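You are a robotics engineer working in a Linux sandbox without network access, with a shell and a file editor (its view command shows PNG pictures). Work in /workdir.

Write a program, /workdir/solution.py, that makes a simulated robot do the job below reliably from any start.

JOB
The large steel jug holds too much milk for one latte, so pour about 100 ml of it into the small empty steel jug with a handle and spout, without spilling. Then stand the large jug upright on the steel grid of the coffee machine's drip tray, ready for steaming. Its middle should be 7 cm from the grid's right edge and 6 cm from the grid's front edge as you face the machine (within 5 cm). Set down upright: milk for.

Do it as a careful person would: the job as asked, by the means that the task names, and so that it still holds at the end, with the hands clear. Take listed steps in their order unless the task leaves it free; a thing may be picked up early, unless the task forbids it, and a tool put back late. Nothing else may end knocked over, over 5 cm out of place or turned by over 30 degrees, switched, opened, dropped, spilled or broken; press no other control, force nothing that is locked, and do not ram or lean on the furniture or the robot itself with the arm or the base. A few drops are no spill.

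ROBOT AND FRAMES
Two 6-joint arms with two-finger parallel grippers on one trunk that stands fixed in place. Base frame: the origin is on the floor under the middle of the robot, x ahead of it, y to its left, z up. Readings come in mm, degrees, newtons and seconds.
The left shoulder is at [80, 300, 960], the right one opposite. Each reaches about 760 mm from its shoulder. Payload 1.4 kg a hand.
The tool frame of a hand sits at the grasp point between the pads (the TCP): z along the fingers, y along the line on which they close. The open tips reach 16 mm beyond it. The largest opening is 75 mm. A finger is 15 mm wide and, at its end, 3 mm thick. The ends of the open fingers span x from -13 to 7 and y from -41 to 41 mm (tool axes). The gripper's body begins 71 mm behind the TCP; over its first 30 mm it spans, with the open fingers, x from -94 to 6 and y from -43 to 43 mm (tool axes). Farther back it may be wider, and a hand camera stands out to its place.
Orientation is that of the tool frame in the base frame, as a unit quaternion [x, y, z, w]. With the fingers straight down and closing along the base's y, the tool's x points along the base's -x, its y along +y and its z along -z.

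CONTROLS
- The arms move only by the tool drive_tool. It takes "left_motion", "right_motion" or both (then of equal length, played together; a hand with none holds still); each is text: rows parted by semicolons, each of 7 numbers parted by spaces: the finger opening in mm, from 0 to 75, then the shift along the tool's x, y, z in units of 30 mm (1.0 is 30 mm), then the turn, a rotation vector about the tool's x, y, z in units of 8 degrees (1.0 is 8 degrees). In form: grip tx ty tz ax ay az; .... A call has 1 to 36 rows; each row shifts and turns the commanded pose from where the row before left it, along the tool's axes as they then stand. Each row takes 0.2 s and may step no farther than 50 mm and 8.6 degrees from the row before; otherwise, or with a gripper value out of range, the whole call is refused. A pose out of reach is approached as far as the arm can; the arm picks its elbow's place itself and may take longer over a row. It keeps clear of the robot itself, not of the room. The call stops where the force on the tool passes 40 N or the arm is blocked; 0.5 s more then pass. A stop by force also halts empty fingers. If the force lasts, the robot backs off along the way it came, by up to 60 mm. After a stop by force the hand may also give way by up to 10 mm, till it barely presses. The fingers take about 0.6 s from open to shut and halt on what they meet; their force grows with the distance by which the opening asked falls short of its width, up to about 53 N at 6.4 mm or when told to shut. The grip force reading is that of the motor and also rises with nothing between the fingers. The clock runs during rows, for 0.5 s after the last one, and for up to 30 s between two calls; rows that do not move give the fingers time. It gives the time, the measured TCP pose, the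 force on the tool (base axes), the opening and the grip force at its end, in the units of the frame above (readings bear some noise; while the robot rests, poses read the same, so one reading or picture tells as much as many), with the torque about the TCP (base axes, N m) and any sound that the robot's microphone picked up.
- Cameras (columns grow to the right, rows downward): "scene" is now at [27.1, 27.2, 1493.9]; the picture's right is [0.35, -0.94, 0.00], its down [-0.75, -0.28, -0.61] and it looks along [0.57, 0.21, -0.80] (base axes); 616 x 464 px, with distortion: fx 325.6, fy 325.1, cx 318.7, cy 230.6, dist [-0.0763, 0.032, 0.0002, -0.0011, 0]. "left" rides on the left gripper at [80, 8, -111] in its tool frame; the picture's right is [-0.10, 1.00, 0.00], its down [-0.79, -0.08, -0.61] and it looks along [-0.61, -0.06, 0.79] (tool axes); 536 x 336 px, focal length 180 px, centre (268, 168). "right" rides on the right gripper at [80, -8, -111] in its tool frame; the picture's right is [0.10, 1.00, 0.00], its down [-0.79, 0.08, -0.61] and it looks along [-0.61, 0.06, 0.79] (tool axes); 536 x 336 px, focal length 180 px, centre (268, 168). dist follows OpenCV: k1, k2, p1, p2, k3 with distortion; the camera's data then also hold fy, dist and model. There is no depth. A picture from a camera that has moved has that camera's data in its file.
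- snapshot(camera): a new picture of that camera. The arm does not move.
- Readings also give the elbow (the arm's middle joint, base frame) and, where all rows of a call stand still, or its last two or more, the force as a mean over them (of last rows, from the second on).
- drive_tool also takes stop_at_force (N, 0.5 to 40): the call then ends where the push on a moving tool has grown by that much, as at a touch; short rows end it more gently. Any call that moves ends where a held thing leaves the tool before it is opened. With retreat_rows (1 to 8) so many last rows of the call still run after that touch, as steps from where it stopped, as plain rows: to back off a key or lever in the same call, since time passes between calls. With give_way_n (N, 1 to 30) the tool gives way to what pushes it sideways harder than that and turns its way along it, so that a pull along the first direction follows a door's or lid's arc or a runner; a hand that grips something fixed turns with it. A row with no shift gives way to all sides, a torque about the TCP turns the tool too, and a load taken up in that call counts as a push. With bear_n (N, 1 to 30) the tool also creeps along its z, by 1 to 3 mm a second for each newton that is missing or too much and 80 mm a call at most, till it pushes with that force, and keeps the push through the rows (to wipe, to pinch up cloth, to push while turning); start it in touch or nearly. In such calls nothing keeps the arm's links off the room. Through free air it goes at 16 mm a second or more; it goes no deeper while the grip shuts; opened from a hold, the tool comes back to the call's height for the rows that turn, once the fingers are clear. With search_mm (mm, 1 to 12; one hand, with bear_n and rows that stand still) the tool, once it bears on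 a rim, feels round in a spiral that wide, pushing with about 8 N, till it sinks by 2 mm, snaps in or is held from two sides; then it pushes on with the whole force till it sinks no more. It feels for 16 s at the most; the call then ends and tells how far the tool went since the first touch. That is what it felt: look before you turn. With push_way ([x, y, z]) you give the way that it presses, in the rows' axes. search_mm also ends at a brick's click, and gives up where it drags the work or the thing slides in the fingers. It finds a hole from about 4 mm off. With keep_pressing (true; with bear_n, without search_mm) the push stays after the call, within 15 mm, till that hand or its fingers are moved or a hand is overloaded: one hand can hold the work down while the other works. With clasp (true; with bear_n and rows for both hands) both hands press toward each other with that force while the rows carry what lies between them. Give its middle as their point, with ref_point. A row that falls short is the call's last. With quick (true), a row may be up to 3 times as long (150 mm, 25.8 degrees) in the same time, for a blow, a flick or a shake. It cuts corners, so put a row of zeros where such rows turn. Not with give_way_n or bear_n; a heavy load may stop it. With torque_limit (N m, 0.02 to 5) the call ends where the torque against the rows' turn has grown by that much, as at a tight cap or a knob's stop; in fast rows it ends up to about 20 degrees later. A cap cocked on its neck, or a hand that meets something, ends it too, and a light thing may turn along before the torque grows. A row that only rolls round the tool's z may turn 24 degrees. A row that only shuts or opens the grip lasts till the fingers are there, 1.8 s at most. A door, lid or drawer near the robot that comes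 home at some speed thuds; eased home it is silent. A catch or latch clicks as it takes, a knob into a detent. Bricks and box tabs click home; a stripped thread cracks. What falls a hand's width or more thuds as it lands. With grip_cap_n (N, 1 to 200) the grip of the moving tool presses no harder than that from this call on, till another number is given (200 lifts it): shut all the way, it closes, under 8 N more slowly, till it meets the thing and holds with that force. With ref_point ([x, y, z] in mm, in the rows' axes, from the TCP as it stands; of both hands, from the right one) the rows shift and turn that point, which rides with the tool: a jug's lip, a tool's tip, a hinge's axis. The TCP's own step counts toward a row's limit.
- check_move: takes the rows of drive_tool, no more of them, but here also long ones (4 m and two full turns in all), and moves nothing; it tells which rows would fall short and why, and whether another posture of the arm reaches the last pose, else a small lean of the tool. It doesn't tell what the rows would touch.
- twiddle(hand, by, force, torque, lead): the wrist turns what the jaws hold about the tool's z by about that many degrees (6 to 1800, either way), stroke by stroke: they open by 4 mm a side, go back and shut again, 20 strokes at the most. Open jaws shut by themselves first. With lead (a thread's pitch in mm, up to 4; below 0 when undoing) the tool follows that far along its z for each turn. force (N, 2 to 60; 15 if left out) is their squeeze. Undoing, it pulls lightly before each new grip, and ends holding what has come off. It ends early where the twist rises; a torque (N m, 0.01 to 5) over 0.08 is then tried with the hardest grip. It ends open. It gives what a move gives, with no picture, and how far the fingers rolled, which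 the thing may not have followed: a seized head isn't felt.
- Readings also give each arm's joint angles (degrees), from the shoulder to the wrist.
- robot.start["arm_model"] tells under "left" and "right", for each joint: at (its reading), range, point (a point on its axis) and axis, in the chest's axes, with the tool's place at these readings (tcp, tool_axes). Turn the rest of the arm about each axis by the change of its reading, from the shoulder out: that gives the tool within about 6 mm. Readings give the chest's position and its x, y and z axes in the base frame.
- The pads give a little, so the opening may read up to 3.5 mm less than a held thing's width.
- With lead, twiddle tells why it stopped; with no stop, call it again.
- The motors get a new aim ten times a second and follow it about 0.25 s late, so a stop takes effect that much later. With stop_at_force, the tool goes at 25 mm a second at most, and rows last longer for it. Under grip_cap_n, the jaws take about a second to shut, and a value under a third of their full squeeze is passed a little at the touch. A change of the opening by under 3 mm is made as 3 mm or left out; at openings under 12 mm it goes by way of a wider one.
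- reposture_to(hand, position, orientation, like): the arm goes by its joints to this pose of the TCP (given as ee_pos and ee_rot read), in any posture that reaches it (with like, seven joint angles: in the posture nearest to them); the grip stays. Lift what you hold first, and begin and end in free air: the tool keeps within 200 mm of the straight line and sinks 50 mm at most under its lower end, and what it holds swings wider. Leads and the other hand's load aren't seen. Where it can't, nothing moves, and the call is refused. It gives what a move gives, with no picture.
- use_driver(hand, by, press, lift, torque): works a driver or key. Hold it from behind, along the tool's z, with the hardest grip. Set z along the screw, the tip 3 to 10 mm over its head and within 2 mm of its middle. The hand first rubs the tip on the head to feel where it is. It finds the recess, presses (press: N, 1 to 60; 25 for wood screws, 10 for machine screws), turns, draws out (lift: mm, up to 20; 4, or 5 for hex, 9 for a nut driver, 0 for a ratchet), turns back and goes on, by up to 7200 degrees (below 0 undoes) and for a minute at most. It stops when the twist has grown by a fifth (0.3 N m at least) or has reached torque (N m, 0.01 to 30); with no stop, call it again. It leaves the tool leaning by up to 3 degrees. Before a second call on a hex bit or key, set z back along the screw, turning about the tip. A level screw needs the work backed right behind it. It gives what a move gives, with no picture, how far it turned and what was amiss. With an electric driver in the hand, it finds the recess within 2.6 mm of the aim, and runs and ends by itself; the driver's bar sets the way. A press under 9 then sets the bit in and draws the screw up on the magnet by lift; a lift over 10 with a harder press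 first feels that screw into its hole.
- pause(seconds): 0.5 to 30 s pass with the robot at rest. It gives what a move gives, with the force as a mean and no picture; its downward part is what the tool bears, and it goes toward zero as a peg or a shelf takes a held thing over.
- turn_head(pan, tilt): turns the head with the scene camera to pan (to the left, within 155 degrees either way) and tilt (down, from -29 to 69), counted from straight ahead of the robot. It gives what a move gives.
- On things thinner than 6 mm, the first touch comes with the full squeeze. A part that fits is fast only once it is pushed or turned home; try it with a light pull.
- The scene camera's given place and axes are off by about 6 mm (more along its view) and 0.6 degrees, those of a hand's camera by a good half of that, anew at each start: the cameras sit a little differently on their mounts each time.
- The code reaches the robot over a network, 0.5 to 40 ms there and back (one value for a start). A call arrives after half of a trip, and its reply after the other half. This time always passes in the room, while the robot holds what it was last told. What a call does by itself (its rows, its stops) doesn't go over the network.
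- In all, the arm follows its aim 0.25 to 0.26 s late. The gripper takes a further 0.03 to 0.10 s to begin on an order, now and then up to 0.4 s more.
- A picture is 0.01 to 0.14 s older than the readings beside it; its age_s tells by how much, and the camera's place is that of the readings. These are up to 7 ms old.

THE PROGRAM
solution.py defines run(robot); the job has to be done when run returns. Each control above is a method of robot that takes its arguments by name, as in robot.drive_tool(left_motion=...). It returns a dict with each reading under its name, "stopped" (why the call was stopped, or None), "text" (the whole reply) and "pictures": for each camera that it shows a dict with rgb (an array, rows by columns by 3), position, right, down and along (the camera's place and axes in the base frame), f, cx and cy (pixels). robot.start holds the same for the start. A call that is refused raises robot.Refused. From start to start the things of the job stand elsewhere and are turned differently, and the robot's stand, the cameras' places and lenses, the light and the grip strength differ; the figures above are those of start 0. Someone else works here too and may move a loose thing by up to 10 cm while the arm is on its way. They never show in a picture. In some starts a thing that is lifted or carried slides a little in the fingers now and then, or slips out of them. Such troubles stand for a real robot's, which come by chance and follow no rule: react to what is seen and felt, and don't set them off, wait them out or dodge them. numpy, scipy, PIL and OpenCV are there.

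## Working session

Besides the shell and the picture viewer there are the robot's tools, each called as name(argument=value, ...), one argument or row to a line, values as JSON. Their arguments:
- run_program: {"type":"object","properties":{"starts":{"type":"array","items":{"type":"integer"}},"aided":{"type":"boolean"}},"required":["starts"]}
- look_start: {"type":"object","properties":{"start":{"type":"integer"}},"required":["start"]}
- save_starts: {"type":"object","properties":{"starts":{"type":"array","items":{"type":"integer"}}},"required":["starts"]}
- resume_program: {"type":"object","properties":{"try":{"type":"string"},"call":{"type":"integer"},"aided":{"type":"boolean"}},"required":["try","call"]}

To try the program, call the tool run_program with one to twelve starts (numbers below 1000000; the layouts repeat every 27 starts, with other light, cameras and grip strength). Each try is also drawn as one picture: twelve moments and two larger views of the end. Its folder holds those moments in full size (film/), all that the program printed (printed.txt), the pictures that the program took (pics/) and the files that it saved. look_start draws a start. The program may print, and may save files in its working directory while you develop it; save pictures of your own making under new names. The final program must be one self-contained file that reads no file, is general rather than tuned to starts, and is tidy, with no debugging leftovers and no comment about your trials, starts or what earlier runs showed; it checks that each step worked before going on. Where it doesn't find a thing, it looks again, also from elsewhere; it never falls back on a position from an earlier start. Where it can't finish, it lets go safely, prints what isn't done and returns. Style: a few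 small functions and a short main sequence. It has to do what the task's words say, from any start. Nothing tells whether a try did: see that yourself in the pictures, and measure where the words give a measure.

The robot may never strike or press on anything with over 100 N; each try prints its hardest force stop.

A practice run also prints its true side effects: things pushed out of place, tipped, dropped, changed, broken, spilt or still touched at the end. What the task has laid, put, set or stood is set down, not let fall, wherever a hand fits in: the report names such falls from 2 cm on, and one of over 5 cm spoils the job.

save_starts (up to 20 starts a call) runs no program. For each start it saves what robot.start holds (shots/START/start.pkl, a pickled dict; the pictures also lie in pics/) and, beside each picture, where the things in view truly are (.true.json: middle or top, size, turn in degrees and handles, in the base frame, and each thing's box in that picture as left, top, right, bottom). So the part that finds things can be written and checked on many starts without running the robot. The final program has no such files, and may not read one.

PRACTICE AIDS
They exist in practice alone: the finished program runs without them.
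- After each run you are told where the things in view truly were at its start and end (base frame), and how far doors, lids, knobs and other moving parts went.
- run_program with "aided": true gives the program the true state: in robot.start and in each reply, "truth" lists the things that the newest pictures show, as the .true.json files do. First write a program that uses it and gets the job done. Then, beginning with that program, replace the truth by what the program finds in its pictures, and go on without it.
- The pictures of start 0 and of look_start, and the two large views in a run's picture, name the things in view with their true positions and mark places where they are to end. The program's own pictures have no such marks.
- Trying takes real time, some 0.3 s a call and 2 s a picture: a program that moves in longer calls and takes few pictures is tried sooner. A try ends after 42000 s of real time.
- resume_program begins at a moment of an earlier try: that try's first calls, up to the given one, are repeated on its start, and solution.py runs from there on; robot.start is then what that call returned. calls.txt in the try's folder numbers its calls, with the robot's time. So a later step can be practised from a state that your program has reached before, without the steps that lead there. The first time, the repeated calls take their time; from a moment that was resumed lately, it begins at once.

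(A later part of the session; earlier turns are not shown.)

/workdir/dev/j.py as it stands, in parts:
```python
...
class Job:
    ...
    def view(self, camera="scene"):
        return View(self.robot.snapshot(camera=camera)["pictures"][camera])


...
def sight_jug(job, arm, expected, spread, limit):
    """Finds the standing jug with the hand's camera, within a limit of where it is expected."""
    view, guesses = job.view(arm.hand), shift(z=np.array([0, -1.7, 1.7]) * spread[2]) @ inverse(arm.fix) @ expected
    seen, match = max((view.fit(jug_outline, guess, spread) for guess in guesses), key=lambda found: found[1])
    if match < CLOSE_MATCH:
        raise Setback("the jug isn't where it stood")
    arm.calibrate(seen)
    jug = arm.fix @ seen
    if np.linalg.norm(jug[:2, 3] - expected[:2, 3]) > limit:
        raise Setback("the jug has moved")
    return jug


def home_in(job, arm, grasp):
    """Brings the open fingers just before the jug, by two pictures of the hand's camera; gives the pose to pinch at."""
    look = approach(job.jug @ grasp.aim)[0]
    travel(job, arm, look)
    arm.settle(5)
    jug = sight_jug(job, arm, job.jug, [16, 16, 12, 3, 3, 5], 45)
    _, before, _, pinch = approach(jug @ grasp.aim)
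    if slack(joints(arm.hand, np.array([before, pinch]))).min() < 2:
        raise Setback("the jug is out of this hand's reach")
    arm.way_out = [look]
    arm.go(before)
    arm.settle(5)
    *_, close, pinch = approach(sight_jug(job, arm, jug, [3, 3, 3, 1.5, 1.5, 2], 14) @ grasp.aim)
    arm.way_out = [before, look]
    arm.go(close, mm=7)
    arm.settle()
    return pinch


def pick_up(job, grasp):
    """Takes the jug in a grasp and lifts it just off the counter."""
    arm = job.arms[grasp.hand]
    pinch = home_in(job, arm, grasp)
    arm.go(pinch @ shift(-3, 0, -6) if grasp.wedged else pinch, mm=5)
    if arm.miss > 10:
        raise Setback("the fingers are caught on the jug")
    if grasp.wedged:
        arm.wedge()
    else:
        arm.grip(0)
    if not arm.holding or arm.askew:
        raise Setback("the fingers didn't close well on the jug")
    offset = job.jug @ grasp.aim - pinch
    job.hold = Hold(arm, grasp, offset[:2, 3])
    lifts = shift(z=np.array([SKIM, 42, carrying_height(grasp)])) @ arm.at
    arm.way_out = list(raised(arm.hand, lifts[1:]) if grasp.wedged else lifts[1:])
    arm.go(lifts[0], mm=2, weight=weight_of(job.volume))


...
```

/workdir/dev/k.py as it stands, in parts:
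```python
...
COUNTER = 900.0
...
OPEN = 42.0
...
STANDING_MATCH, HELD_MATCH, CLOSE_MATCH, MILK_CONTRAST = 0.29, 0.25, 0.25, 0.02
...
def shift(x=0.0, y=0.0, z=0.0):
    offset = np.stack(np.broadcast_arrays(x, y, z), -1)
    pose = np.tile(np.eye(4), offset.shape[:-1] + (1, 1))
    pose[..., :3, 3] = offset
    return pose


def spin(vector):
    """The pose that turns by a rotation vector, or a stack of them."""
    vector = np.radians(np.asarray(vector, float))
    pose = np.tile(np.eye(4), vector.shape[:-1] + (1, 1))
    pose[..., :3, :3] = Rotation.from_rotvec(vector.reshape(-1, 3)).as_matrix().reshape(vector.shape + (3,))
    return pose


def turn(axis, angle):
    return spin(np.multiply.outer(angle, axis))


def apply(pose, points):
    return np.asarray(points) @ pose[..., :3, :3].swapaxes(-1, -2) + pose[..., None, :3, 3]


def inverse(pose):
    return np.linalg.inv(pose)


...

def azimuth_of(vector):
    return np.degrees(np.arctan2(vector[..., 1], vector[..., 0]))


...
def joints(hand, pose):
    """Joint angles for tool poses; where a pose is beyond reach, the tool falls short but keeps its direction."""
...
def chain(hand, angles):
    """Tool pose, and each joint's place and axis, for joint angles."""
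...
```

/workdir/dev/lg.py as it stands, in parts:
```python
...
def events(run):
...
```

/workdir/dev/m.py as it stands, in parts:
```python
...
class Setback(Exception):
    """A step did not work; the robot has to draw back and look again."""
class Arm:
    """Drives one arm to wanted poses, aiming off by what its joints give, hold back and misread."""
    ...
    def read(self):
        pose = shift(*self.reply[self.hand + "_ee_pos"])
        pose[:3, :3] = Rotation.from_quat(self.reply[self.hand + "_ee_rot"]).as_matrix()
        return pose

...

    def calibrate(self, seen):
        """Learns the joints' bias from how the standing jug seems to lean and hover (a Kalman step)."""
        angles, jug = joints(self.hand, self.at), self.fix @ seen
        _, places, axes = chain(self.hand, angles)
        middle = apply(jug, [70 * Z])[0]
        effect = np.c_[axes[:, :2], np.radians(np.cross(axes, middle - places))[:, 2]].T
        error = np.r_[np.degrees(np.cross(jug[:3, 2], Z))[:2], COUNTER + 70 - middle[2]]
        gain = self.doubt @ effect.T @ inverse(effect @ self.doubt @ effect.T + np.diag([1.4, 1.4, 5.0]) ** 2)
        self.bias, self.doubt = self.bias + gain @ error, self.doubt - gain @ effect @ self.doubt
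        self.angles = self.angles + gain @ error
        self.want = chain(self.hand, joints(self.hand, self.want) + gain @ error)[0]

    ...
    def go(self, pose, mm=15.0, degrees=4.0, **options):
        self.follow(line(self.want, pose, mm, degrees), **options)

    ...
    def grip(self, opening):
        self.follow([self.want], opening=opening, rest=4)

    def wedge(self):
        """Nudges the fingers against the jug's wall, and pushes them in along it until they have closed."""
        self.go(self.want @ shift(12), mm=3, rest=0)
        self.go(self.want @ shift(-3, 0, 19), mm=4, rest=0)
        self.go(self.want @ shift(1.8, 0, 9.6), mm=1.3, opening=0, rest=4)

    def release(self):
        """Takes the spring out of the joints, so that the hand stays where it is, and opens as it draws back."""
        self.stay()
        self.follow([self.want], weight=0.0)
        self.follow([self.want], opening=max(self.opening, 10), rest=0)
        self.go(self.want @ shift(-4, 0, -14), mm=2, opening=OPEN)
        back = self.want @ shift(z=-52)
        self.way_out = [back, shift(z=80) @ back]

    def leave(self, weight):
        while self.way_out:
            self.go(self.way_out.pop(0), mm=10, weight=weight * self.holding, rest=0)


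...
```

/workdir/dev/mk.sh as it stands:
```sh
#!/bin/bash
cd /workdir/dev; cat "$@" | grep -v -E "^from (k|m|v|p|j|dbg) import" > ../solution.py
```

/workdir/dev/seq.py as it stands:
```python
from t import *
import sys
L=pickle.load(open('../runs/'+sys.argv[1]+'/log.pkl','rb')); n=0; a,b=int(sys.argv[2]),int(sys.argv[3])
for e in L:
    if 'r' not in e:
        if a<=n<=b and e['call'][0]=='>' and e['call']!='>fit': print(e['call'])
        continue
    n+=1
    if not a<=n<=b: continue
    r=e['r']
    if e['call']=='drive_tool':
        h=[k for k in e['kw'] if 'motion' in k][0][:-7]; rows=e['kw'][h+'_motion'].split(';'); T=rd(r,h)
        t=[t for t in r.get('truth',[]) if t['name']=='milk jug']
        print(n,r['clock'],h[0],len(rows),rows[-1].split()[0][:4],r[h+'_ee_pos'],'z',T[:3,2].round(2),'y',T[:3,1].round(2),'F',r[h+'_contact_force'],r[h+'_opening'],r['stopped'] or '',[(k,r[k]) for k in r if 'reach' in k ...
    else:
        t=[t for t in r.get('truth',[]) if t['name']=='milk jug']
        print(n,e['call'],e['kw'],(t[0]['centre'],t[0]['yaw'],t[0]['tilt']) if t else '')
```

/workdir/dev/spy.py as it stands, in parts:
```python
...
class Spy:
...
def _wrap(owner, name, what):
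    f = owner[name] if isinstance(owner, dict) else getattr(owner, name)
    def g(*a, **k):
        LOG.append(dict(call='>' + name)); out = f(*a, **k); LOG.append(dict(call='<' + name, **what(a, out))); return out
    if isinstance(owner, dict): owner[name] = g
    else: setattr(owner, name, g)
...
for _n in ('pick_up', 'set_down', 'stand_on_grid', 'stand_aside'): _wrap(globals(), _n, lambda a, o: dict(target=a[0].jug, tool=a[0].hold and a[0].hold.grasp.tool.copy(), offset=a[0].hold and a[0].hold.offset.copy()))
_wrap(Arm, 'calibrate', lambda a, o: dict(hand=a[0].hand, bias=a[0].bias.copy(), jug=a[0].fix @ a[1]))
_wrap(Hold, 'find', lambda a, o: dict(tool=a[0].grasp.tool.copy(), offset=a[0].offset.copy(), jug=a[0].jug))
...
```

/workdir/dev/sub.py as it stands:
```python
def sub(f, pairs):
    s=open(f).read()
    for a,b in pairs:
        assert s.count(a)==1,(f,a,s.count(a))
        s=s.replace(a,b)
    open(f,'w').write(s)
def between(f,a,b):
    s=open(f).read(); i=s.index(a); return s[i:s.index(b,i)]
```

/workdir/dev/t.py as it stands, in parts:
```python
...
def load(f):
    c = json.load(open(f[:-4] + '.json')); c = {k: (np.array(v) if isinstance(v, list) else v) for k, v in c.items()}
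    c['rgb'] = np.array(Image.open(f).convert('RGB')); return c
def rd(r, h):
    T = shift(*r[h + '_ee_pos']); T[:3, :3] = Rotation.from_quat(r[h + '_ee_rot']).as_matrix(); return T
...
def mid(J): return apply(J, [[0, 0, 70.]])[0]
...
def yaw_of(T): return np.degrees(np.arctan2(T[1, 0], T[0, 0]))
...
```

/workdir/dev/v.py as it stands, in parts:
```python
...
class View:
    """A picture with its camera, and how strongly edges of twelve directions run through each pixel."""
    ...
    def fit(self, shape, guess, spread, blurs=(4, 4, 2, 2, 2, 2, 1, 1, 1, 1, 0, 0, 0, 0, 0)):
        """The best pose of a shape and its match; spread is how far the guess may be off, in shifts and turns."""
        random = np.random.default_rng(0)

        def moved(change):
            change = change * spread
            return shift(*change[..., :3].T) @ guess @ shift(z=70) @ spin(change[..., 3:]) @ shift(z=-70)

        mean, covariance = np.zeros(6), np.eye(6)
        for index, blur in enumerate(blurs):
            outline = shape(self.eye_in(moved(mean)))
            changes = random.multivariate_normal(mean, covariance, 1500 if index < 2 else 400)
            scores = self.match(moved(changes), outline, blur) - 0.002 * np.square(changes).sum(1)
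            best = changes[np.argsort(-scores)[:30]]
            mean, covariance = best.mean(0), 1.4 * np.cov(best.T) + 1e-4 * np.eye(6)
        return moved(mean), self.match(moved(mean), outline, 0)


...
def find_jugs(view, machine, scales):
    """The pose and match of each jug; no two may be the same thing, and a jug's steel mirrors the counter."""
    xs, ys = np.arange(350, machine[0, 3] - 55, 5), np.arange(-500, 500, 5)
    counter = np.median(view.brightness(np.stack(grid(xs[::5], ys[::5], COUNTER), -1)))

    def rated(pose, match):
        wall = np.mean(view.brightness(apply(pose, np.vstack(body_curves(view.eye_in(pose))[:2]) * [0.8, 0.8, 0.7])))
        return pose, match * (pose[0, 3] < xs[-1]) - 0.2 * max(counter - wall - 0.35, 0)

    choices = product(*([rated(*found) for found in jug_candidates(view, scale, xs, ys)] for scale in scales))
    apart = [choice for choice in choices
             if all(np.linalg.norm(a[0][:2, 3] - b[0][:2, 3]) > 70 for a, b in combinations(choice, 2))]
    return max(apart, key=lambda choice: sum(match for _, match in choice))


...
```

View /tmp/a.png

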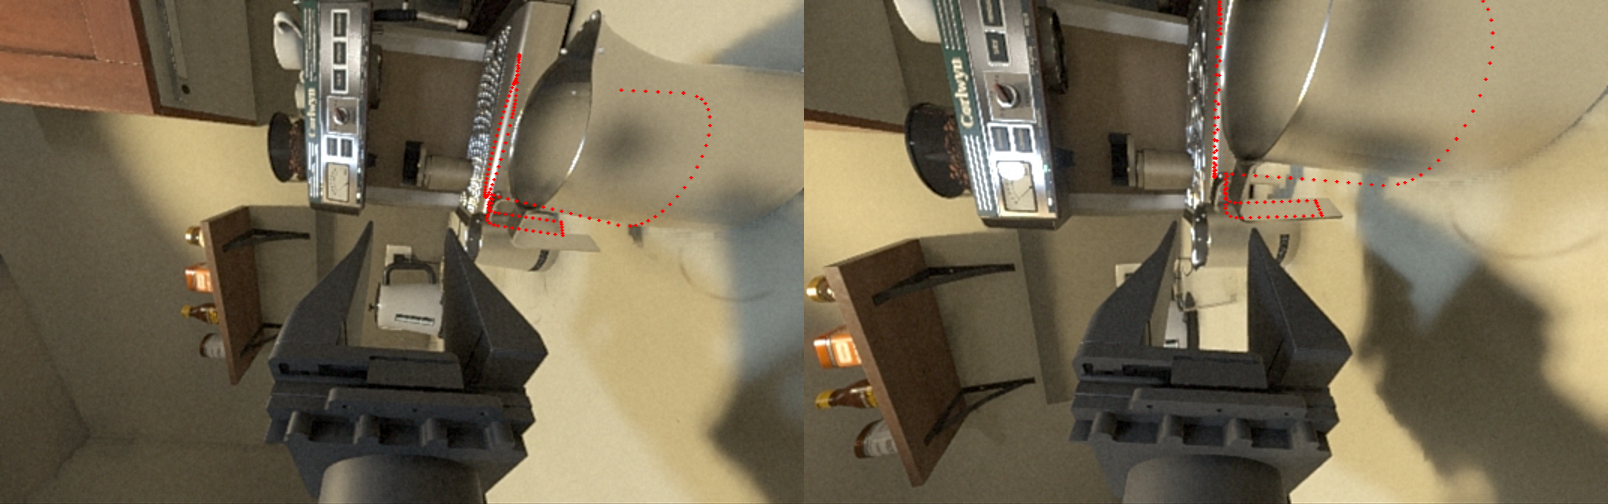

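```bash
cd /workdir/dev; cat > sla.py <<'E'
from t import *
import sys
for run in sys.argv[1:]:
    L=pickle.load(open(run+'/log.pkl','rb')); o=run[8:]+':'; op=[]
    for e in L:
        c=e['call']
        if c in('<find','<pick_up'): o+=(' |P' if c=='<pick_up' else ' ')+'%.0f'%np.degrees(np.arcsin(e['tool'][0,2]))
        if c=='<milk_volume': o+='g(%.0f)'%e['out'][0]
        if c=='<tip': o+='t'
        if c=='>stand_on_grid': o+=' S'
        if c=='drive_tool':
            h=[k for k in e['kw'] if 'motion' in k][0][:-7]; g=float(e['kw'][h+'_motion'].split(';')[-1].split()[0]); w=e['r'][h+'_opening']
            if g==0 and (w>7 or w<1): o+=f' [o{w}@{e["r"]["clock"]}]'
    print(o)
E
python sla.py ../runs/078*; python lg.py 078_start109 | cut -c1-200 | grep -v "^open" | head -64
```

```text
078_start108: |P2 |P13 |P13 13g(221) 15 14t 14g(166) 14 16t 12g(126) S 17
078_start109: [o7.1@27.9] |P-36 |P13 [o14.5@149.8] |P13 13g(192) 19 18t 15g(101) S 17
078_start110: |P-36 |P2 |P13 18g(225) 18 19t 18g(146) 18 17t 18g(120) S 25g(217)
078_start111: |P24 |P13 19g(237) 24 26t 26g(188) |P13 14g(198) 20 20t 27g(150) S 31g(148)
078_start116: |P24 |P24 |P13 14g(217) 16 19t 19g(169) 14 16t 16g(105) S 24
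078_start121: |P24 |P24 |P13 14g(247) 12 16t 15g(195) 17 20t 19g(156) S 22 |P24 [o0.0@401.4] [o0.0@402.5] |P13 |P13 S 12 S 19 S 18
== 078_start109
006_s survey ['[551. -53. 945.] 15 0.0 m 0.40', '[ 394. -179.  955.] 143 0.0 m 0.38'] 
plan 23.4 35 [ 410. -124.  955.] -156 0.0
009_r jug_ m 0.45 d [ 4. -4. -1.] [-0. -2. -3.] [ 399. -182.  955.] 140 2.1 
009_r jug_ m 0.45 d [ 4. -4. 19.] [-0. -2. -3.] [ 399. -182.  954.] 140 2.1 
009_r jug_ m 0.45 d [  4.  -4. -21.] [-1. -2. -3.] [ 398. -182.  955.] 140 2.3 
   bias right [ 0.   0.   0.  -0.6  0.3 -2. ] [ 401. -186.  956.] 141 0.7 
011_r jug_ m 0.45 d [-0. -1. -1.] [ 1. -1.  2.] [ 398. -183.  955.] 143 3.0 
011_r jug_ m 0.46 d [ 0. -1.  4.] [ 1. -1.  2.] [ 398. -183.  955.] 142 3.3 
011_r jug_ m 0.44 d [ 3. -0. -5.] [-0.  1.  1.] [ 401. -183.  956.] 141 1.8 
   bias right [ 0.   0.1  0.1 -1.4  0.4 -2.1] [ 404. -187.  957.] 143 1.7 
shut 27.9 7.1 
>set_down
034_s survey ['[551. -53. 945.] 15 0.0 m 0.38', '[ 426. -112.  955.] -165 0.0 m 0.34'] 
plan 15.1 12 False
039_l jug_ m 0.47 d [ -4.   1. -27.] [-6. -8.  1.] [ 420. -110.  929.] -164 9.7 
039_l jug_ m 0.47 d [-4.  1. -7.] [-6. -8.  1.] [ 420. -111.  929.] -164 9.6 
039_l jug_ m 0.47 d [ -4.   1. -48.] [-6. -8.  1.] [ 420. -110.  929.] -164 9.6 
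   bias left [ 0.  -0.1 -0.1 -4.5  0.  -4.3] [ 440. -116.  958.] -164 1.5 
041_l jug_ m 0.42 d [-1.  5.  3.] [2. 0. 1.] [ 431. -108.  929.] -163 8.4 
041_l jug_ m 0.42 d [-1.  5.  7.] [2. 0. 1.] [ 431. -108.  929.] -163 8.4 
041_l jug_ m 0.43 d [-1.  5. -2.] [2. 0. 0.] [ 431. -108.  929.] -163 8.2 
   bias left [ 0.  -0.1 -0.1 -3.9  0.  -4.8] [ 438. -110.  957.] -164 0.8 
shut 86.6 2.7 
>stand_aside
>set_down
074_s survey ['[551. -53. 945.] 15 0.0 m 0.39', '[478. 122. 955.] -73 0.0 m 0.43'] 
plan 9.1 36 False
077_r jug_ m 0.46 d [ 3. -7.  7.] [-2.  2.  2.] [478. 119. 959.] -72 4.4 
077_r jug_ m 0.46 d [ 3. -7. 27.] [-2.  2.  2.] [478. 119. 959.] -72 4.4 
077_r jug_ m 0.46 d [  1.  -5. -11.] [-1.  2.  1.] [476. 121. 962.] -72 3.3 
   bias right [ 0.   0.2  0.2 -1.7 -0.4 -3.5] [480. 116. 959.] -71 2.3 
079_r jug_ m 0.37 d [ 0.  0. -0.] [ 0. -1.  0.] [480. 116. 960.] -71 3.9 
079_r jug_ m 0.37 d [0. 0. 5.] [-0. -1.  0.] [481. 116. 960.] -71 4.1 
079_r jug_ m 0.37 d [-0.  0. -5.] [ 0. -1.  1.] [480. 116. 960.] -71 4.0 
   bias right [ 0.   0.4  0.3 -2.1 -0.5 -3.8] [480. 116. 959.] -71 2.2 
shut 150.9 2.6 
096_s survey ['[552. -53. 945.] 15 0.0 m 0.39', '[487. 130. 955.] -70 0.0 m 0.43'] 
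plan 10.5 36 False
099_r jug_ m 0.47 d [ 3. -6.  4.] [-2.  1.  2.] [488. 127. 960.] -69 4.4 
099_r jug_ m 0.47 d [ 3. -6. 25.] [-2.  1.  2.] [488. 127. 960.] -69 4.3 
099_r jug_ m 0.47 d [  3.  -6. -16.] [-2.  1.  2.] [488. 127. 960.] -69 4.3 
   bias right [ 0.   0.5  0.4 -2.4 -0.7 -4. ] [490. 124. 959.] -68 1.9 
101_r jug_ m 0.38 d [-2. -1.  0.] [ 0. -0. -0.] [489. 123. 961.] -69 4.0 
101_r jug_ m 0.38 d [-2. -1.  5.] [ 0. -0. -0.] [489. 123. 961.] -69 3.9 
101_r jug_ m 0.38 d [-2. -1. -5.] [ 0. -0. -0.] [489. 123. 961.] -69 4.0 
   bias right [ 0.   0.6  0.4 -2.7 -0.7 -4.1] [488. 124. 959.] -68 1.5 
shut 195.6 2.7 
116_s bare m 0.45 d [-3.  2. -5.] [-0.  0.  0.] [ 271.    6. 1148.] -12 0.3 
116_s MILK 192 0.193
121_s smal m 0.42 d [-1.  0.  0.] [0. 0. 1.] [551. -53. 945.] 16 0.0 
121_s bare m 0.37 d [ 10. -10.   1.] [-0.  0.  6.] [ 588. -125. 1071.] -54 0.6 
123_s smal m 0.41 d [-0.  1.  0.] [0. 0. 1.] [551. -52. 945.] 16 0.0 
123_s bare m 0.45 d [-3.  2. -1.] [ 0. -0. -1.] [ 583. -128. 1052.] -61 46.6 
tip [ 46.7  61.9 137. ] reached 61.8
133_s bare m 0.48 d [-10.  10.  -0.] [ 0.  0. -3.] [ 264.   16. 1148.] -3 0.7 
133_s MILK 101 0.169
>stand_on_grid
139_s bare m 0.38 d [ 10. -10.   1.] [-0.  0.  3.] [ 638. -181. 1092.] -93 0.3 
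>set_down
152_s jug_ m 0.35 d [-7. -1.  0.] [ 0.  0. -2.] [ 767. -170. 1016.] -122 0.0 
```

```bash
cd /workdir/dev; python sla.py ../runs/064* $(ls -d ../runs/05[5-9]* ../runs/06[0-3]* | while read d; do [ -f $d/log.pkl ] && echo $d; done) 2>&1 | cut -c1-200; python - <<'E'
import pickle,glob
for d in sorted(glob.glob('../runs/078*')+glob.glob('../runs/064*')):
    L=[e['r'] for e in pickle.load(open(d+'/log.pkl','rb')) if e['call']=='drive_tool']
    print(d,max(max(r['left_finger_force'],r['right_finger_force']) for r in L))
E
python seq.py 078_start111 108 134 | cut -c1-150
```

```text
Traceback (most recent call last):
  File "/workdir/dev/sla.py", line 4, in <module>
    L=pickle.load(open(run+'/log.pkl','rb')); o=run[8:]+':'; op=[]
                  ~~~~^^^^^^^^^^^^^^^^^^^^^
FileNotFoundError: [Errno 2] No such file or directory: '../runs/064_start102/log.pkl'
108 248.0 l 5 0.00 [461.5, 234.6, 1126.8] z [ 1.  -0.2  0.2] y [ 0.2 -0.1 -1. ] F [-0.1, 0.7, 1.4] 2.7   
109 250.7 l 11 0.00 [298.7, -0.1, 1204.5] z [ 0.3 -0.9  0.2] y [ 0.1 -0.2 -1. ] F [0.4, 0.7, -6.2] 2.7   
110 252.5 l 6 0.00 [301.5, 1.1, 1205.6] z [ 0.3 -0.9  0. ] y [-0. -0. -1.] F [-0.2, -1.1, -5.6] 2.7   
111 pause {'seconds': 1.0} 
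112 snapshot {'camera': 'scene'} 
>find
>milk_volume
>stand_on_grid
113 256.1 l 6 0.00 [299.8, 2.0, 1207.6] z [ 0.3 -0.9  0.2] y [ 0.1 -0.2 -1. ] F [0.9, -0.8, -0.9] 2.7   
114 260.9 l 21 0.00 [646.1, 184.2, 1147.1] z [1.  0.2 0.2] y [ 0.2 -0.  -1. ] F [-5.9, 0.3, -2.8] 2.7   
115 262.6 l 6 0.00 [649.1, 183.6, 1141.3] z [1.  0.2 0. ] y [ 0. -0. -1.] F [1.1, -1.4, -5.7] 2.7   
116 263.5 l 2 0.00 [646.9, 181.4, 1151.4] z [1.  0.2 0. ] y [ 0.1 -0.1 -1. ] F [0.0, 0.1, -6.3] 2.7   
117 snapshot {'camera': 'scene'} 
>find
118 266.8 l 12 0.00 [654.9, 188.5, 1133.8] z [0.9 0.4 0. ] y [ 0.1 -0.1 -1. ] F [-7.1, 1.5, -4.9] 2.7   
119 267.7 l 2 0.00 [658.6, 189.9, 1127.8] z [0.9 0.4 0. ] y [ 0.1 -0.1 -1. ] F [-4.5, 1.7, -2.9] 2.7   
120 272.0 l 19 0.00 [777.5, 189.2, 1101.9] z [0.9 0.4 0.1] y [ 0.1 -0.  -1. ] F [-11.7, 2.6, -3.8] 2.7   
>set_down
121 274.0 l 7 0.00 [778.7, 188.9, 1083.3] z [0.9 0.4 0. ] y [ 0.1 -0.  -1. ] F [2.3, -0.7, -1.7] 2.7   
122 277.1 l 13 0.00 [779.1, 189.0, 1078.7] z [0.9 0.4 0.1] y [ 0.1 -0.  -1. ] F [-1.9, 0.9, 1.4] 2.7   
123 278.3 l 3 0.00 [778.7, 187.5, 1078.9] z [0.9 0.4 0.1] y [ 0.1 -0.  -1. ] F [-1.7, 0.3, -0.4] 2.7   
124 279.5 l 1 10.0 [778.8, 187.5, 1079.2] z [0.9 0.4 0.1] y [ 0.1 -0.  -1. ] F [-1.2, 0.3, -0.7] 9.6   
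125 282.0 l 10 42.0 [766.0, 184.4, 1065.9] z [0.9 0.4 0. ] y [ 0.1 -0.  -1. ] F [6.7, -1.4, -0.7] 41.7   
126 283.8 l 6 42.0 [719.3, 161.8, 1067.1] z [0.9 0.4 0. ] y [ 0.1 -0.  -1. ] F [12.0, -2.9, -1.8] 41.7   
127 285.7 l 7 42.0 [658.5, 162.5, 1098.6] z [0.9 0.4 0. ] y [ 0.1 -0.  -1. ] F [6.9, -2.0, 0.2] 41.7   
128 293.1 l 34 42.0 [231.2, 539.6, 1142.4] z [ 0.3  0.5 -0.8] y [-0.8  0.6 -0. ] F [1.1, 0.4, 1.0] 41.7   
129 snapshot {'camera': 'scene'} 
130 299.2 l 25 42.0 [488.8, 100.0, 1081.1] z [ 0.4 -0.2 -0.9] y [ 0.5  0.9 -0. ] F [-3.0, 1.6, -2.6] 41.7   
131 300.8 l 5 42.0 [464.8, 110.4, 1029.3] z [ 0.3 -0.2 -0.9] y [ 0.5  0.9 -0. ] F [5.4, -2.1, 3.1] 41.7   
132 301.7 l 2 42.0 [468.0, 113.1, 1033.0] z [ 0.3 -0.2 -0.9] y [ 0.5  0.9 -0. ] F [4.3, -2.4, 1.1] 41.7   
133 snapshot {'camera': 'left'} 
>milk_volume
134 304.0 l 7 42.0 [487.4, 105.5, 1093.3] z [ 0.5 -0.2 -0.9] y [0.5 0.9 0. ] F [3.1, -2.2, 0.8] 41.7   Traceback (most recent call last):
  File "<stdin>", line 3, in <module>
FileNotFoundError: [Errno 2] No such file or directory: '../runs/064_start102/log.pkl'
```

```bash
cd /workdir/dev; cat > fin.py <<'E'
from t import *
import sys
T={'108':(777,132,111),'109':(762,-173,-124),'110':(773,147,104),'111':(782,139,85),'116':(774,98,99)}
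for k,tr in T.items():
    L=pickle.load(open(f'../runs/078_start{k}/log.pkl','rb')); ff=0
    for e in L:
        if e['call']=='drive_tool':
            h=[k for k in e['kw'] if 'motion' in k][0][:-7]; ff=max(ff,e['r'][h+'_finger_force'])
            if e['r'][h+'_opening']<5: last=e['r']; hh=h
        if e['call']=='<stand_on_grid': tgt=e['target']
        if e['call']=='<find': tool=e['tool']; off=e['offset']
        if e['call']=='<calibrate': b=e['bias']
    R=rd(last,hh); az=azimuth_of(R[:,2])
    print(k,'grip',ff,'tool az %.0f'%az,'slant by truth %.0f'%((az-tr[2]+90) if hh=='left' else -(az-tr[2]-90)),'seen %.0f'%np.degrees(np.arcsin(tool[0,2])),'target',apply(tgt,[[10.5,0,55]])[0].round(),round(yaw_of(tgt)),'true',tr,'off',off.round(),b.round(1),last[hh+'_joint angles'])
E
python fin.py
```

```text
108 grip 53.6 tool az 34 slant by truth 13 seen 17 target [ 781.  124. 1016.] 107 true (777, 132, 111) off [  3.  -6. -10.] [ 0.   0.2  0.2  0.1 -0.  -0.2] [19.0, 60.8, 0.0, 48.5, -19.2, 142.7, 91.1]
109 grip 56.6 tool az -48 slant by truth 14 seen 17 target [ 774. -170. 1016.] -120 true (762, -173, -124) off [ 8. -0. -9.] [ 0.   0.6  0.4 -2.7 -0.7 -4.1] [18.7, 60.2, 0.0, 48.9, -15.7, 156.3, 95.3]
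110 grip 60.7 tool az 31 slant by truth 17 seen 25 target [ 783.  128. 1016.] 96 true (773, 147, 104) off [ 19. -13.  -9.] [ 0.   0.4  0.3  1.   0.  -0.6] [17.1, 55.8, 0.0, 57.8, -24.8, 137.8, 91.1]
111 grip 50.9 tool az 26 slant by truth 31 seen 31 target [ 785.  143. 1016.] 85 true (782, 139, 85) off [14. -8. -6.] [ 0.   0.4  0.3  2.2 -0.1 -2.3] [14.7, 58.5, 0.0, 53.2, -25.3, 130.2, 91.7]
116 grip 51.6 tool az 30 slant by truth 21 seen 24 target [ 779.  112. 1016.] 96 true (774, 98, 99) off [30.  9. -9.] [ 0.   0.5  0.4  3.4 -0.   0.2] [21.2, 56.3, 0.0, 56.6, -27.7, 141.0, 89.5]
```

```bash
cd /workdir/dev; python - <<'E'
from sub import *
sub('m.py',[(between('m.py','    def calibrate(','        self.bias, self.doubt = self.bias + gain'),'''    def mismatch(self, seen):
        """How the standing jug seems to lean and hover, how each joint bears on that, and how much is to be expected."""
        angles, jug = joints(self.hand, self.at), self.fix @ seen
        _, places, axes = chain(self.hand, angles)
        middle = apply(jug, [70 * Z])[0]
        effect = np.c_[axes[:, :2], np.radians(np.cross(axes, middle - places))[:, 2]].T
        error = np.r_[np.degrees(np.cross(jug[:3, 2], Z))[:2], COUNTER + 70 - middle[2]]
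        return error, effect, effect @ self.doubt @ effect.T + np.diag([1.4, 1.4, 5.0]) ** 2

    def surprise(self, seen):
        """About 3 where the jug is seen rightly, and much more where it can't be standing like that."""
        error, _, expected = self.mismatch(seen)
        return error @ inverse(expected) @ error

    def calibrate(self, seen):
        """Learns the joints' bias from how the standing jug is seen (a Kalman step)."""
        error, effect, expected = self.mismatch(seen)
        gain = self.doubt @ effect.T @ inverse(expected)
'''),
("self.go(self.want @ shift(-4, 0, -14), mm=2, opening=OPEN)","self.go(shift(z=5) @ self.want @ shift(-4, 0, -14), mm=2, opening=OPEN)"),
('''        while self.way_out:
            self.go(self.way_out.pop(0), mm=10, weight=weight * self.holding, rest=0)
''','''        """Takes the way out, without the part of it that lies farther in than the tool has come."""
        while self.way_out:
            pose = self.way_out.pop(0)
            if not self.way_out or apart(pose, self.way_out[0]) < apart(self.want, self.way_out[0]) + 5:
                self.go(pose, mm=10, weight=weight * self.holding, rest=0)
''')])
sub('k.py',[('def azimuth_of(','''def apart(first, second):
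    return np.linalg.norm(first[:3, 3] - second[:3, 3])


def azimuth_of(''')])
sub('v.py',[('''    apart = [choice for choice in choices
             if all(np.linalg.norm(a[0][:2, 3] - b[0][:2, 3]) > 70 for a, b in combinations(choice, 2))]
    return max(apart, key''','''    distinct = [choice for choice in choices if all(apart(a[0], b[0]) > 70 for a, b in combinations(choice, 2))]
    return max(distinct, key''')])
sub('j.py',[(between('j.py','    seen, match = max((view.fit(jug_outline, guess','def home_in'),'''    fits = [view.fit(jug_outline, guess, spread) for guess in guesses]
    rated = [(match - 0.004 * arm.surprise(seen), seen) for seen, match in fits
             if match > CLOSE_MATCH and arm.surprise(seen) < 25]
    if not rated:
        raise Setback("the jug isn't where it stood")
    seen = max(rated, key=lambda fit: fit[0])[1]
    arm.calibrate(seen)
    jug = arm.fix @ seen
    if np.linalg.norm(jug[:2, 3] - expected[:2, 3]) > limit:
        raise Setback("the jug has moved")
    return jug


'''),
('''        arm.wedge()
    else:
        arm.grip(0)
''','''        arm.wedge()
    arm.grip(0)
''')])
sub('m.py',[("mm=1.3, opening=0, rest=4)","mm=1.3, opening=0, rest=0)")])
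sub('spy.py',[("_wrap(Arm, 'calibrate'","_wrap(Arm, 'surprise', lambda a, o: dict(out=o))\n_wrap(Arm, 'calibrate'")])
E
cat > sur.py <<'E'
from t import *
import sys, m
class R: pass
for run in sys.argv[1:]:
    L=pickle.load(open(run+'/log.pkl','rb')); arms={}; o=run[8:]+':'
    for e in L:
        c=e['call']
        if 'r' in e and 'left_ee_pos' in e['r']: last=e['r']
        if c=='snapshot': cam=e['kw']['camera']; fits=[]
        if c=='<fit': fits.append(e)
        if c=='>calibrate':
            r=R(); r.start=last; a=arms.setdefault(cam,m.Arm(r,cam)); a.reply=last
            f=max(fits,key=lambda f:f['match']-.004*a.surprise(f['pose'])); o+=' %s%.0f/%.0f'%(cam[0],a.surprise(f['pose']),100*f['match'])
            if a.surprise(f['pose'])<25: a.calibrate(f['pose'])
    print(o)
E
python sur.py ../runs/078*
```

```text
078_start108: l2/46 l2/42 r2/45 r0/39 l0/45 l1/38
078_start109: r1/45 r2/46 l5/47 l1/43 r3/46 r3/37 r3/47 r2/38
078_start110: r3/47 r2/45 r4/45 r3/42 l4/43 l2/34
078_start111: r4/45 r1/41 l3/39 l3/34 l1/41 l1/32
078_start116: l4/40 l3/40 r2/44 r1/39 l0/36 l1/33
078_start121: r1/42 r1/36 l3/38 l3/33 r3/44 r2/36 l1/40 l1/30 r1/39 r120/33 r85/34 r137/35 l1/38 l1/32 r1/37 r1/31
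```

```bash
cd /workdir/dev; cat > rob.py <<'E'
from lg import *
import m, v, copy, sys, re, inspect, textwrap
class R: pass
def cases(runs):
  for run in runs:
    arms={}; first=True
    for e,f,last,tr in events(run):
        c=e['call']
        if c=='snapshot': cam=e['kw']['camera']; fits=[]
        if c=='<fit': fits.append(e)
        if c=='>calibrate':
            r=R(); r.start=last; a=arms.setdefault(cam,m.Arm(r,cam)); a.reply=last
            b=max(fits,key=lambda f:f['match']-.004*a.surprise(f['pose'])); ok=a.surprise(b['pose'])<25
            if fits[0]['spread'][0]>10:
                if ok: yield f,copy.deepcopy(a),b['pose']
                elif f.endswith('191_right.png'):
                    p=View(load(f)).fit(jug_outline,shift(482,-78,907)@turn(Z,68)@shift(-10.5),[4,4,4,2,2,3])[0]; yield f,copy.deepcopy(a),p
            if ok: a.calibrate(b['pose'])
src=textwrap.dedent(inspect.getsource(View.fit))
def variant(a,b):
    d={}; exec(src.replace(a,b),v.__dict__,d); return d['fit']
V={'base':View.fit,'p5':variant('0.002 * np','0.005 * np'),'quart':variant('0.002 * np.square(changes).sum(1)','0.002 * np.square(changes).sum(1) - 0.05 * np.square(np.maximum(np.abs(changes) - 3, 0)).sum(1)')}
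name=sys.argv[1]; rng=np.random.default_rng(1); bad=0;n=0
for f,a,true in cases(sorted(glob.glob('../runs/078*'))):
    view=View(load(f)); res=''
    for k in range(6):
        g=shift(*rng.normal(0,[11,11,10]))@true@shift(z=70)@spin(rng.normal(0,[2.5,2.5,4]))@shift(z=-70)
        fits=[V[name](view,jug_outline,shift(z=z)@g,[16,16,12,3,3,5]) for z in (0,-20,20)]
        rated=[(mm-.004*a.surprise(s),s) for s,mm in fits if mm>.25 and a.surprise(s)<25]
        good=sum(np.linalg.norm(mid(s)-mid(true))<7 for s,mm in fits)
        res+='N' if not rated else str(good) if np.linalg.norm(mid(max(rated,key=lambda x:x[0])[1])-mid(true))<7 else 'X'
    if res!='333333': print(name,f[8:],res,flush=True)
E
(OMP_NUM_THREADS=1 timeout 560 python rob.py base > /tmp/r1 2>&1 &  OMP_NUM_THREADS=1 timeout 560 python rob.py quart > /tmp/r2 2>&1; wait); cat /tmp/r1 /tmp/r2
```

```text
base 078_start108/pics/071_left.png 233333
base 078_start109/pics/009_right.png 332333
base 078_start109/pics/077_right.png 332233
base 078_start109/pics/099_right.png 333323
base 078_start110/pics/071_left.png 323222
base 078_start111/pics/038_left.png 32332N
base 078_start111/pics/101_left.png 1213N2
base 078_start116/pics/010_left.png 332333
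base 078_start116/pics/040_right.png 322233
base 078_start116/pics/069_left.png 332333
base 078_start121/pics/009_right.png 333323
base 078_start121/pics/038_left.png 22X333
base 078_start121/pics/066_right.png 332123
base 078_start121/pics/180_right.png NN12N1
base 078_start121/pics/191_right.png 212211
base 078_start121/pics/236_right.png 333331
quart 078_start108/pics/071_left.png 233333
quart 078_start109/pics/009_right.png 331333
quart 078_start109/pics/077_right.png 332233
quart 078_start109/pics/099_right.png 333323
quart 078_start110/pics/010_right.png 333233
quart 078_start110/pics/071_left.png 323222
quart 078_start111/pics/038_left.png 32332N
quart 078_start111/pics/101_left.png 1223N2
quart 078_start116/pics/010_left.png 332333
quart 078_start116/pics/040_right.png 322233
quart 078_start116/pics/069_left.png 332333
quart 078_start121/pics/009_right.png 332323
quart 078_start121/pics/038_left.png 22X333
quart 078_start121/pics/066_right.png 332123
quart 078_start121/pics/180_right.png NN12N1
quart 078_start121/pics/191_right.png 212212
quart 078_start121/pics/236_right.png 333331
```

```bash
cd /workdir/dev; python - <<'E'
s=open('rob.py').read()
s=s.replace("fits=[V[name](view,jug_outline,shift(z=z)@g,[16,16,12,3,3,5]) for z in (0,-20,20)]","""if not any(w in f for w in ('111/pics/038','111/pics/101','121/pics/038','121/pics/066','121/pics/180','121/pics/191','110/pics/071')): res='333333'; continue
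        t0=time.process_time(); S=np.array([16,16,12,3,3,5.])
        if name=='cube': fits=[view.fit(jug_outline,shift(*(np.array(c)*S[:3]))@g,S*[.6,.6,.6,1,1,1]) for c in [(0,0,0),*product((-1,1),repeat=3)]]
        else: fits=[view.fit(jug_outline,shift(*(1.5*np.array(c)*S[:3]))@g,S) for c in [(0,0,0),*np.eye(3),*-np.eye(3)]]
        dt=time.process_time()-t0""")
s=s.replace("print(name,f[8:],res,flush=True)","print(name,f[8:],res,round(dt,1),flush=True)")
open('rob.py','w').write(s)
E
(OMP_NUM_THREADS=1 timeout 560 python rob.py cube > /tmp/r1 2>&1 &  OMP_NUM_THREADS=1 timeout 560 python rob.py star > /tmp/r2 2>&1; wait); cat /tmp/r1 /tmp/r2
```

```text
cube 078_start110/pics/071_left.png 735564 1.5
cube 078_start111/pics/038_left.png 833572 1.6
cube 078_start111/pics/101_left.png 486646 1.7
cube 078_start121/pics/038_left.png 844665 1.6
cube 078_start121/pics/066_right.png 685376 2.0
cube 078_start121/pics/180_right.png 225525 1.6
cube 078_start121/pics/191_right.png 664355 1.5
star 078_start110/pics/071_left.png 657664 1.2
star 078_start111/pics/038_left.png 66664N 1.2
star 078_start111/pics/101_left.png 3736N4 1.2
star 078_start121/pics/038_left.png 75X777 1.2
star 078_start121/pics/066_right.png 777567 1.7
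star 078_start121/pics/180_right.png NN3311 1.4
star 078_start121/pics/191_right.png 432433 1.3
```

```bash
cd /workdir/dev; python - <<'E'
from sub import *
sub('j.py',[(between('j.py','    view, guesses = job.view(arm.hand)','    rated = ['),'''    view, corners = job.view(arm.hand), np.array([(0, 0, 0), *product((-1.6, 1.6), repeat=3)]) * spread[:3]
    fits = [view.fit(jug_outline, guess, spread) for guess in shift(*corners.T) @ inverse(arm.fix) @ expected]
'''),("[16, 16, 12, 3, 3, 5]","[10, 10, 7.5, 3, 3, 5]"),("[3, 3, 3, 1.5, 1.5, 2]","[2.5, 2.5, 2.2, 1.5, 1.5, 2]"),("arm.surprise(seen) < 25","arm.surprise(seen) < 20")])
E
./mk.sh k.py v.py p.py m.py j.py spy.py; python -m py_compile ../solution.py; grep -c "class Spy" ../solution.py; awk 'length>120' k.py v.py p.py m.py j.py
```

```text
1
        """How the standing jug seems to lean and hover, how each joint bears on that, and how much is to be expected."""
```

run_program(
  starts=[112,113,114,115,119,148],
)

```text
start 112: the program ran to its end; ended at 291 s after 117 calls; force stops 0; side effects: none; picture: runs/079_start112/film.png
truly, at the start (base frame, mm): milk jug middle [533.0, -11.0, 955.0], turned -137.0 degrees; small milk jug middle [383.0, 248.0, 945.0], turned -159.0 degrees; brewing spot top [792.0, 122.0, 961.0], turned -90.0 degrees; top coffee cabinet drawer middle [555.0, 100.0, 771.0], slid to 0.0 (shut 0.0, open 475.0)
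truly, at the end (base frame, mm): milk jug middle [773.0, 135.0, 1016.0], turned 105.0 degrees; small milk jug middle [383.0, 248.0, 945.0], turned -159.0 degrees; grind button middle [746.0, 224.0, 1168.0], slid to -0.0 (shut 0.0, open 2.0); dose dial middle [743.0, 181.0, 1176.0], turned to 60.0 degrees (shut 0.0, open 60.0); power button middle [752.0, 224.0, 1192.0], slid to -0.0 (shut 0.0, open 2.0); program button middle [749.0, 136.0, 1180.0], slid to -0.0 (shut 0.0, open 2.0); one-cup button middle [749.0, 105.0, 1180.0], slid to -0.0 (shut 0.0, open 2.0); drip tray middle [774.0, 181.0, 935.0], turned -90.0 degrees; two-cup button middle [749.0, 74.0, 1180.0], slid to -0.0 (shut 0.0, open 2.0); steam wand middle [757.0, 54.0, 1097.0], turned to -0.0 degrees (shut 0.0, open 45.0); top coffee cabinet drawer middle [555.0, 100.0, 771.0], slid to 0.0 (shut 0.0, open 475.0); drip grid middle [790.0, 181.0, 959.0], turned -90.0 degrees; dosing cup middle [807.0, 251.0, 1001.0], turned -90.0 degrees; tumbler middle [735.0, 410.0, 946.0], turned -90.0 degrees; steam dial middle [818.0, 24.0, 1185.0], turned to 0.0 degrees (shut 0.0, open 60.0); grind size dial middle [860.0, 338.0, 1190.0], turned to -60.0 degrees (shut 0.0, open 60.0)
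truly, parts that move: top coffee cabinet drawer slides from 0 (shut) to 475 (open) mm: 0 at the start, 0 to 0 on the way, 0 at the end; steam wand turns from 0 (shut) to 45 (open) degrees: -0 at the start, -0 to -0 on the way, -0 at the end; two-cup button slides from 0 (shut) to 2 (open) mm: -0 at the start, -0 to -0 on the way, -0 at the end; one-cup button slides from 0 (shut) to 2 (open) mm: -0 at the start, -0 to -0 on the way, -0 at the end; program button slides from 0 (shut) to 2 (open) mm: -0 at the start, -0 to -0 on the way, -0 at the end; dose dial turns from 0 (shut) to 60 (open) degrees: 60 at the start, 60 to 60 on the way, 60 at the end; grind button slides from 0 (shut) to 2 (open) mm: -0 at the start, -0 to -0 on the way, -0 at the end; steam dial turns from 0 (shut) to 60 (open) degrees: 0 at the start, 0 to 0 on the way, 0 at the end
Poured so far: 42 ml
Poured so far: 92 ml
Done: about 92 ml are poured, and the large jug stands on the grid.
PEEK 0.3 81 0.153

start 113: the program ran to its end; ended at 231 s after 98 calls; force stops 0; side effects: none; picture: runs/079_start113/film.png
truly, at the start (base frame, mm): milk jug middle [608.0, 108.0, 955.0], turned 84.0 degrees; small milk jug middle [392.0, 268.0, 945.0], turned 96.0 degrees; brewing spot top [792.0, 122.0, 961.0], turned -90.0 degrees; top coffee cabinet drawer middle [555.0, 100.0, 771.0], slid to 0.0 (shut 0.0, open 475.0)
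truly, at the end (base frame, mm): milk jug middle [776.0, 144.0, 1016.0], turned 110.0 degrees; small milk jug middle [392.0, 268.0, 945.0], turned 96.0 degrees; grind button middle [746.0, 224.0, 1168.0], slid to -0.0 (shut 0.0, open 2.0); dose dial middle [743.0, 181.0, 1176.0], turned to 60.0 degrees (shut 0.0, open 60.0); power button middle [752.0, 224.0, 1192.0], slid to -0.0 (shut 0.0, open 2.0); program button middle [749.0, 136.0, 1180.0], slid to -0.0 (shut 0.0, open 2.0); one-cup button middle [749.0, 105.0, 1180.0], slid to -0.0 (shut 0.0, open 2.0); drip tray middle [774.0, 181.0, 935.0], turned -90.0 degrees; two-cup button middle [749.0, 74.0, 1180.0], slid to -0.0 (shut 0.0, open 2.0); steam wand middle [757.0, 53.0, 1097.0], turned to -0.0 degrees (shut 0.0, open 45.0); top coffee cabinet drawer middle [555.0, 100.0, 771.0], slid to 0.0 (shut 0.0, open 475.0); dosing cup middle [807.0, 251.0, 1001.0], turned -90.0 degrees; tumbler middle [735.0, 410.0, 946.0], turned -90.0 degrees; drip grid middle [790.0, 181.0, 959.0], turned -90.0 degrees; grind size dial middle [860.0, 338.0, 1190.0], turned to -60.0 degrees (shut 0.0, open 60.0); steam dial middle [818.0, 24.0, 1185.0], turned to 0.0 degrees (shut 0.0, open 60.0)
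truly, parts that move: top coffee cabinet drawer slides from 0 (shut) to 475 (open) mm: 0 at the start, 0 to 0 on the way, 0 at the end; steam wand turns from 0 (shut) to 45 (open) degrees: -0 at the start, -0 to -0 on the way, -0 at the end; one-cup button slides from 0 (shut) to 2 (open) mm: -0 at the start, -0 to -0 on the way, -0 at the end; program button slides from 0 (shut) to 2 (open) mm: -0 at the start, -0 to -0 on the way, -0 at the end; dose dial turns from 0 (shut) to 60 (open) degrees: 60 at the start, 60 to 60 on the way, 60 at the end; two-cup button slides from 0 (shut) to 2 (open) mm: -0 at the start, -0 to -0 on the way, -0 at the end; grind button slides from 0 (shut) to 2 (open) mm: -0 at the start, -0 to -0 on the way, -0 at the end; power button slides from 0 (shut) to 2 (open) mm: -0 at the start, -0 to -0 on the way, -0 at the end
Poured so far: 48 ml
Poured so far: 104 ml
Done: about 104 ml are poured, and the large jug stands on the grid.
PEEK 0.29 103 0.134

start 114: the program ran to its end; ended at 222 s after 96 calls; force stops 0; side effects: none; picture: runs/079_start114/film.png
truly, at the start (base frame, mm): milk jug middle [564.0, -62.0, 955.0], turned 109.0 degrees; small milk jug middle [598.0, 289.0, 945.0], turned -179.0 degrees; brewing spot top [792.0, 122.0, 961.0], turned -90.0 degrees; top coffee cabinet drawer middle [555.0, 100.0, 771.0], slid to 0.0 (shut 0.0, open 475.0)
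truly, at the end (base frame, mm): milk jug middle [777.0, 131.0, 1016.0], turned 111.0 degrees; small milk jug middle [598.0, 289.0, 945.0], turned -179.0 degrees
truly, parts that move: top coffee cabinet drawer slides from 0 (shut) to 475 (open) mm: 0 at the start, 0 to 0 on the way, 0 at the end; steam wand turns from 0 (shut) to 45 (open) degrees: -0 at the start, -0 to -0 on the way, -0 at the end; two-cup button slides from 0 (shut) to 2 (open) mm: -0 at the start, -0 to -0 on the way, -0 at the end; one-cup button slides from 0 (shut) to 2 (open) mm: -0 at the start, -0 to -0 on the way, -0 at the end; program button slides from 0 (shut) to 2 (open) mm: -0 at the start, -0 to -0 on the way, -0 at the end; steam dial turns from 0 (shut) to 60 (open) degrees: 0 at the start, 0 to 0 on the way, 0 at the end; dose dial turns from 0 (shut) to 60 (open) degrees: 60 at the start, 60 to 60 on the way, 60 at the end; grind button slides from 0 (shut) to 2 (open) mm: -0 at the start, -0 to -0 on the way, -0 at the end
Poured so far: 69 ml
Poured so far: 110 ml
Done: about 110 ml are poured, and the large jug stands on the grid.
no peek

start 115: the program ran to its end; ended at 282 s after 118 calls; force stops 0; side effects: none; picture: runs/079_start115/film.png
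truly, at the start (base frame, mm): milk jug middle [464.0, -48.0, 955.0], turned -141.0 degrees; small milk jug middle [478.0, 305.0, 945.0], turned 135.0 degrees; brewing spot top [792.0, 122.0, 961.0], turned -90.0 degrees; top coffee cabinet drawer middle [555.0, 100.0, 771.0], slid to 0.0 (shut 0.0, open 475.0)
truly, at the end (base frame, mm): milk jug middle [776.0, 132.0, 1016.0], turned 111.0 degrees; small milk jug middle [478.0, 305.0, 945.0], turned 135.0 degrees
truly, parts that move: top coffee cabinet drawer slides from 0 (shut) to 475 (open) mm: 0 at the start, 0 to 0 on the way, 0 at the end; steam wand turns from 0 (shut) to 45 (open) degrees: -0 at the start, -0 to -0 on the way, -0 at the end; two-cup button slides from 0 (shut) to 2 (open) mm: -0 at the start, -0 to -0 on the way, -0 at the end; one-cup button slides from 0 (shut) to 2 (open) mm: -0 at the start, -0 to -0 on the way, -0 at the end; program button slides from 0 (shut) to 2 (open) mm: -0 at the start, -0 to -0 on the way, -0 at the end; dose dial turns from 0 (shut) to 60 (open) degrees: 60 at the start, 60 to 60 on the way, 60 at the end; grind button slides from 0 (shut) to 2 (open) mm: -0 at the start, -0 to -0 on the way, -0 at the end; steam dial turns from 0 (shut) to 60 (open) degrees: 0 at the start, 0 to 0 on the way, 0 at the end
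Poured so far: 46 ml
Poured so far: 106 ml
Done: about 106 ml are poured, and the large jug stands on the grid.
no peek

start 119: the program ran to its end; ended at 220 s after 95 calls; force stops 0; side effects: none; picture: runs/079_start119/film.png
truly, at the start (base frame, mm): milk jug middle [463.0, -100.0, 955.0], turned -46.0 degrees; small milk jug middle [500.0, 172.0, 945.0], turned 152.0 degrees; brewing spot top [792.0, 72.0, 961.0], turned -90.0 degrees; top coffee cabinet drawer middle [555.0, 50.0, 771.0], slid to 0.0 (shut 0.0, open 475.0); tumbler middle [735.0, 360.0, 946.0], turned -90.0 degrees
truly, at the end (base frame, mm): milk jug middle [771.0, 100.0, 1016.0], turned 102.0 degrees; small milk jug middle [500.0, 172.0, 945.0], turned 152.0 degrees
truly, parts that move: top coffee cabinet drawer slides from 0 (shut) to 475 (open) mm: 0 at the start, 0 to 0 on the way, 0 at the end; steam wand turns from 0 (shut) to 45 (open) degrees: -0 at the start, -0 to -0 on the way, -0 at the end; two-cup button slides from 0 (shut) to 2 (open) mm: -0 at the start, -0 to -0 on the way, -0 at the end; one-cup button slides from 0 (shut) to 2 (open) mm: -0 at the start, -0 to -0 on the way, -0 at the end; program button slides from 0 (shut) to 2 (open) mm: -0 at the start, -0 to -0 on the way, -0 at the end; steam dial turns from 0 (shut) to 60 (open) degrees: 0 at the start, 0 to 0 on the way, 0 at the end; dose dial turns from 0 (shut) to 60 (open) degrees: 60 at the start, 60 to 60 on the way, 60 at the end; grind button slides from 0 (shut) to 2 (open) mm: -0 at the start, -0 to -0 on the way, -0 at the end
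Poured so far: 51 ml
Poured so far: 94 ml
Done: about 94 ml are poured, and the large jug stands on the grid.
no peek

start 148: the program ran to its end; ended at 281 s after 120 calls; force stops 0; side effects: none; picture: runs/079_start148/film.png
truly, at the start (base frame, mm): milk jug middle [504.0, -342.0, 955.0], turned 22.0 degrees; small milk jug middle [623.0, 1.0, 945.0], turned -112.0 degrees; brewing spot top [792.0, -178.0, 961.0], turned -90.0 degrees; kitchen scale tare button middle [634.0, 515.0, 919.0], slid to -0.0 (shut 0.0, open 2.0); portafilter middle [691.0, 350.0, 930.0], turned -90.0 degrees
truly, at the end (base frame, mm): milk jug middle [770.0, -169.0, 1016.0], turned -123.0 degrees; small milk jug middle [623.0, 1.0, 945.0], turned -112.0 degrees; brewing spot top [792.0, -178.0, 961.0], turned -90.0 degrees
truly, parts that move: kitchen scale tare button slides from 0 (shut) to 2 (open) mm: -0 at the start, -0 to -0 on the way, -0 at the end; steam wand turns from 0 (shut) to 45 (open) degrees: -0 at the start, -0 to -0 on the way, -0 at the end; two-cup button slides from 0 (shut) to 2 (open) mm: -0 at the start, -0 to -0 on the way, -0 at the end; one-cup button slides from 0 (shut) to 2 (open) mm: -0 at the start, -0 to -0 on the way, -0 at the end; program button slides from 0 (shut) to 2 (open) mm: -0 at the start, -0 to -0 on the way, -0 at the end; dose dial turns from 0 (shut) to 60 (open) degrees: 60 at the start, 60 to 60 on the way, 60 at the end; top coffee cabinet drawer slides from 0 (shut) to 475 (open) mm: 0 at the start, 0 to 0 on the way, 0 at the end; grind button slides from 0 (shut) to 2 (open) mm: -0 at the start, -0 to -0 on the way, -0 at the end
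Poured so far: 58 ml
Poured so far: 105 ml
Done: about 105 ml are poured, and the large jug stands on the grid.
no peek
```

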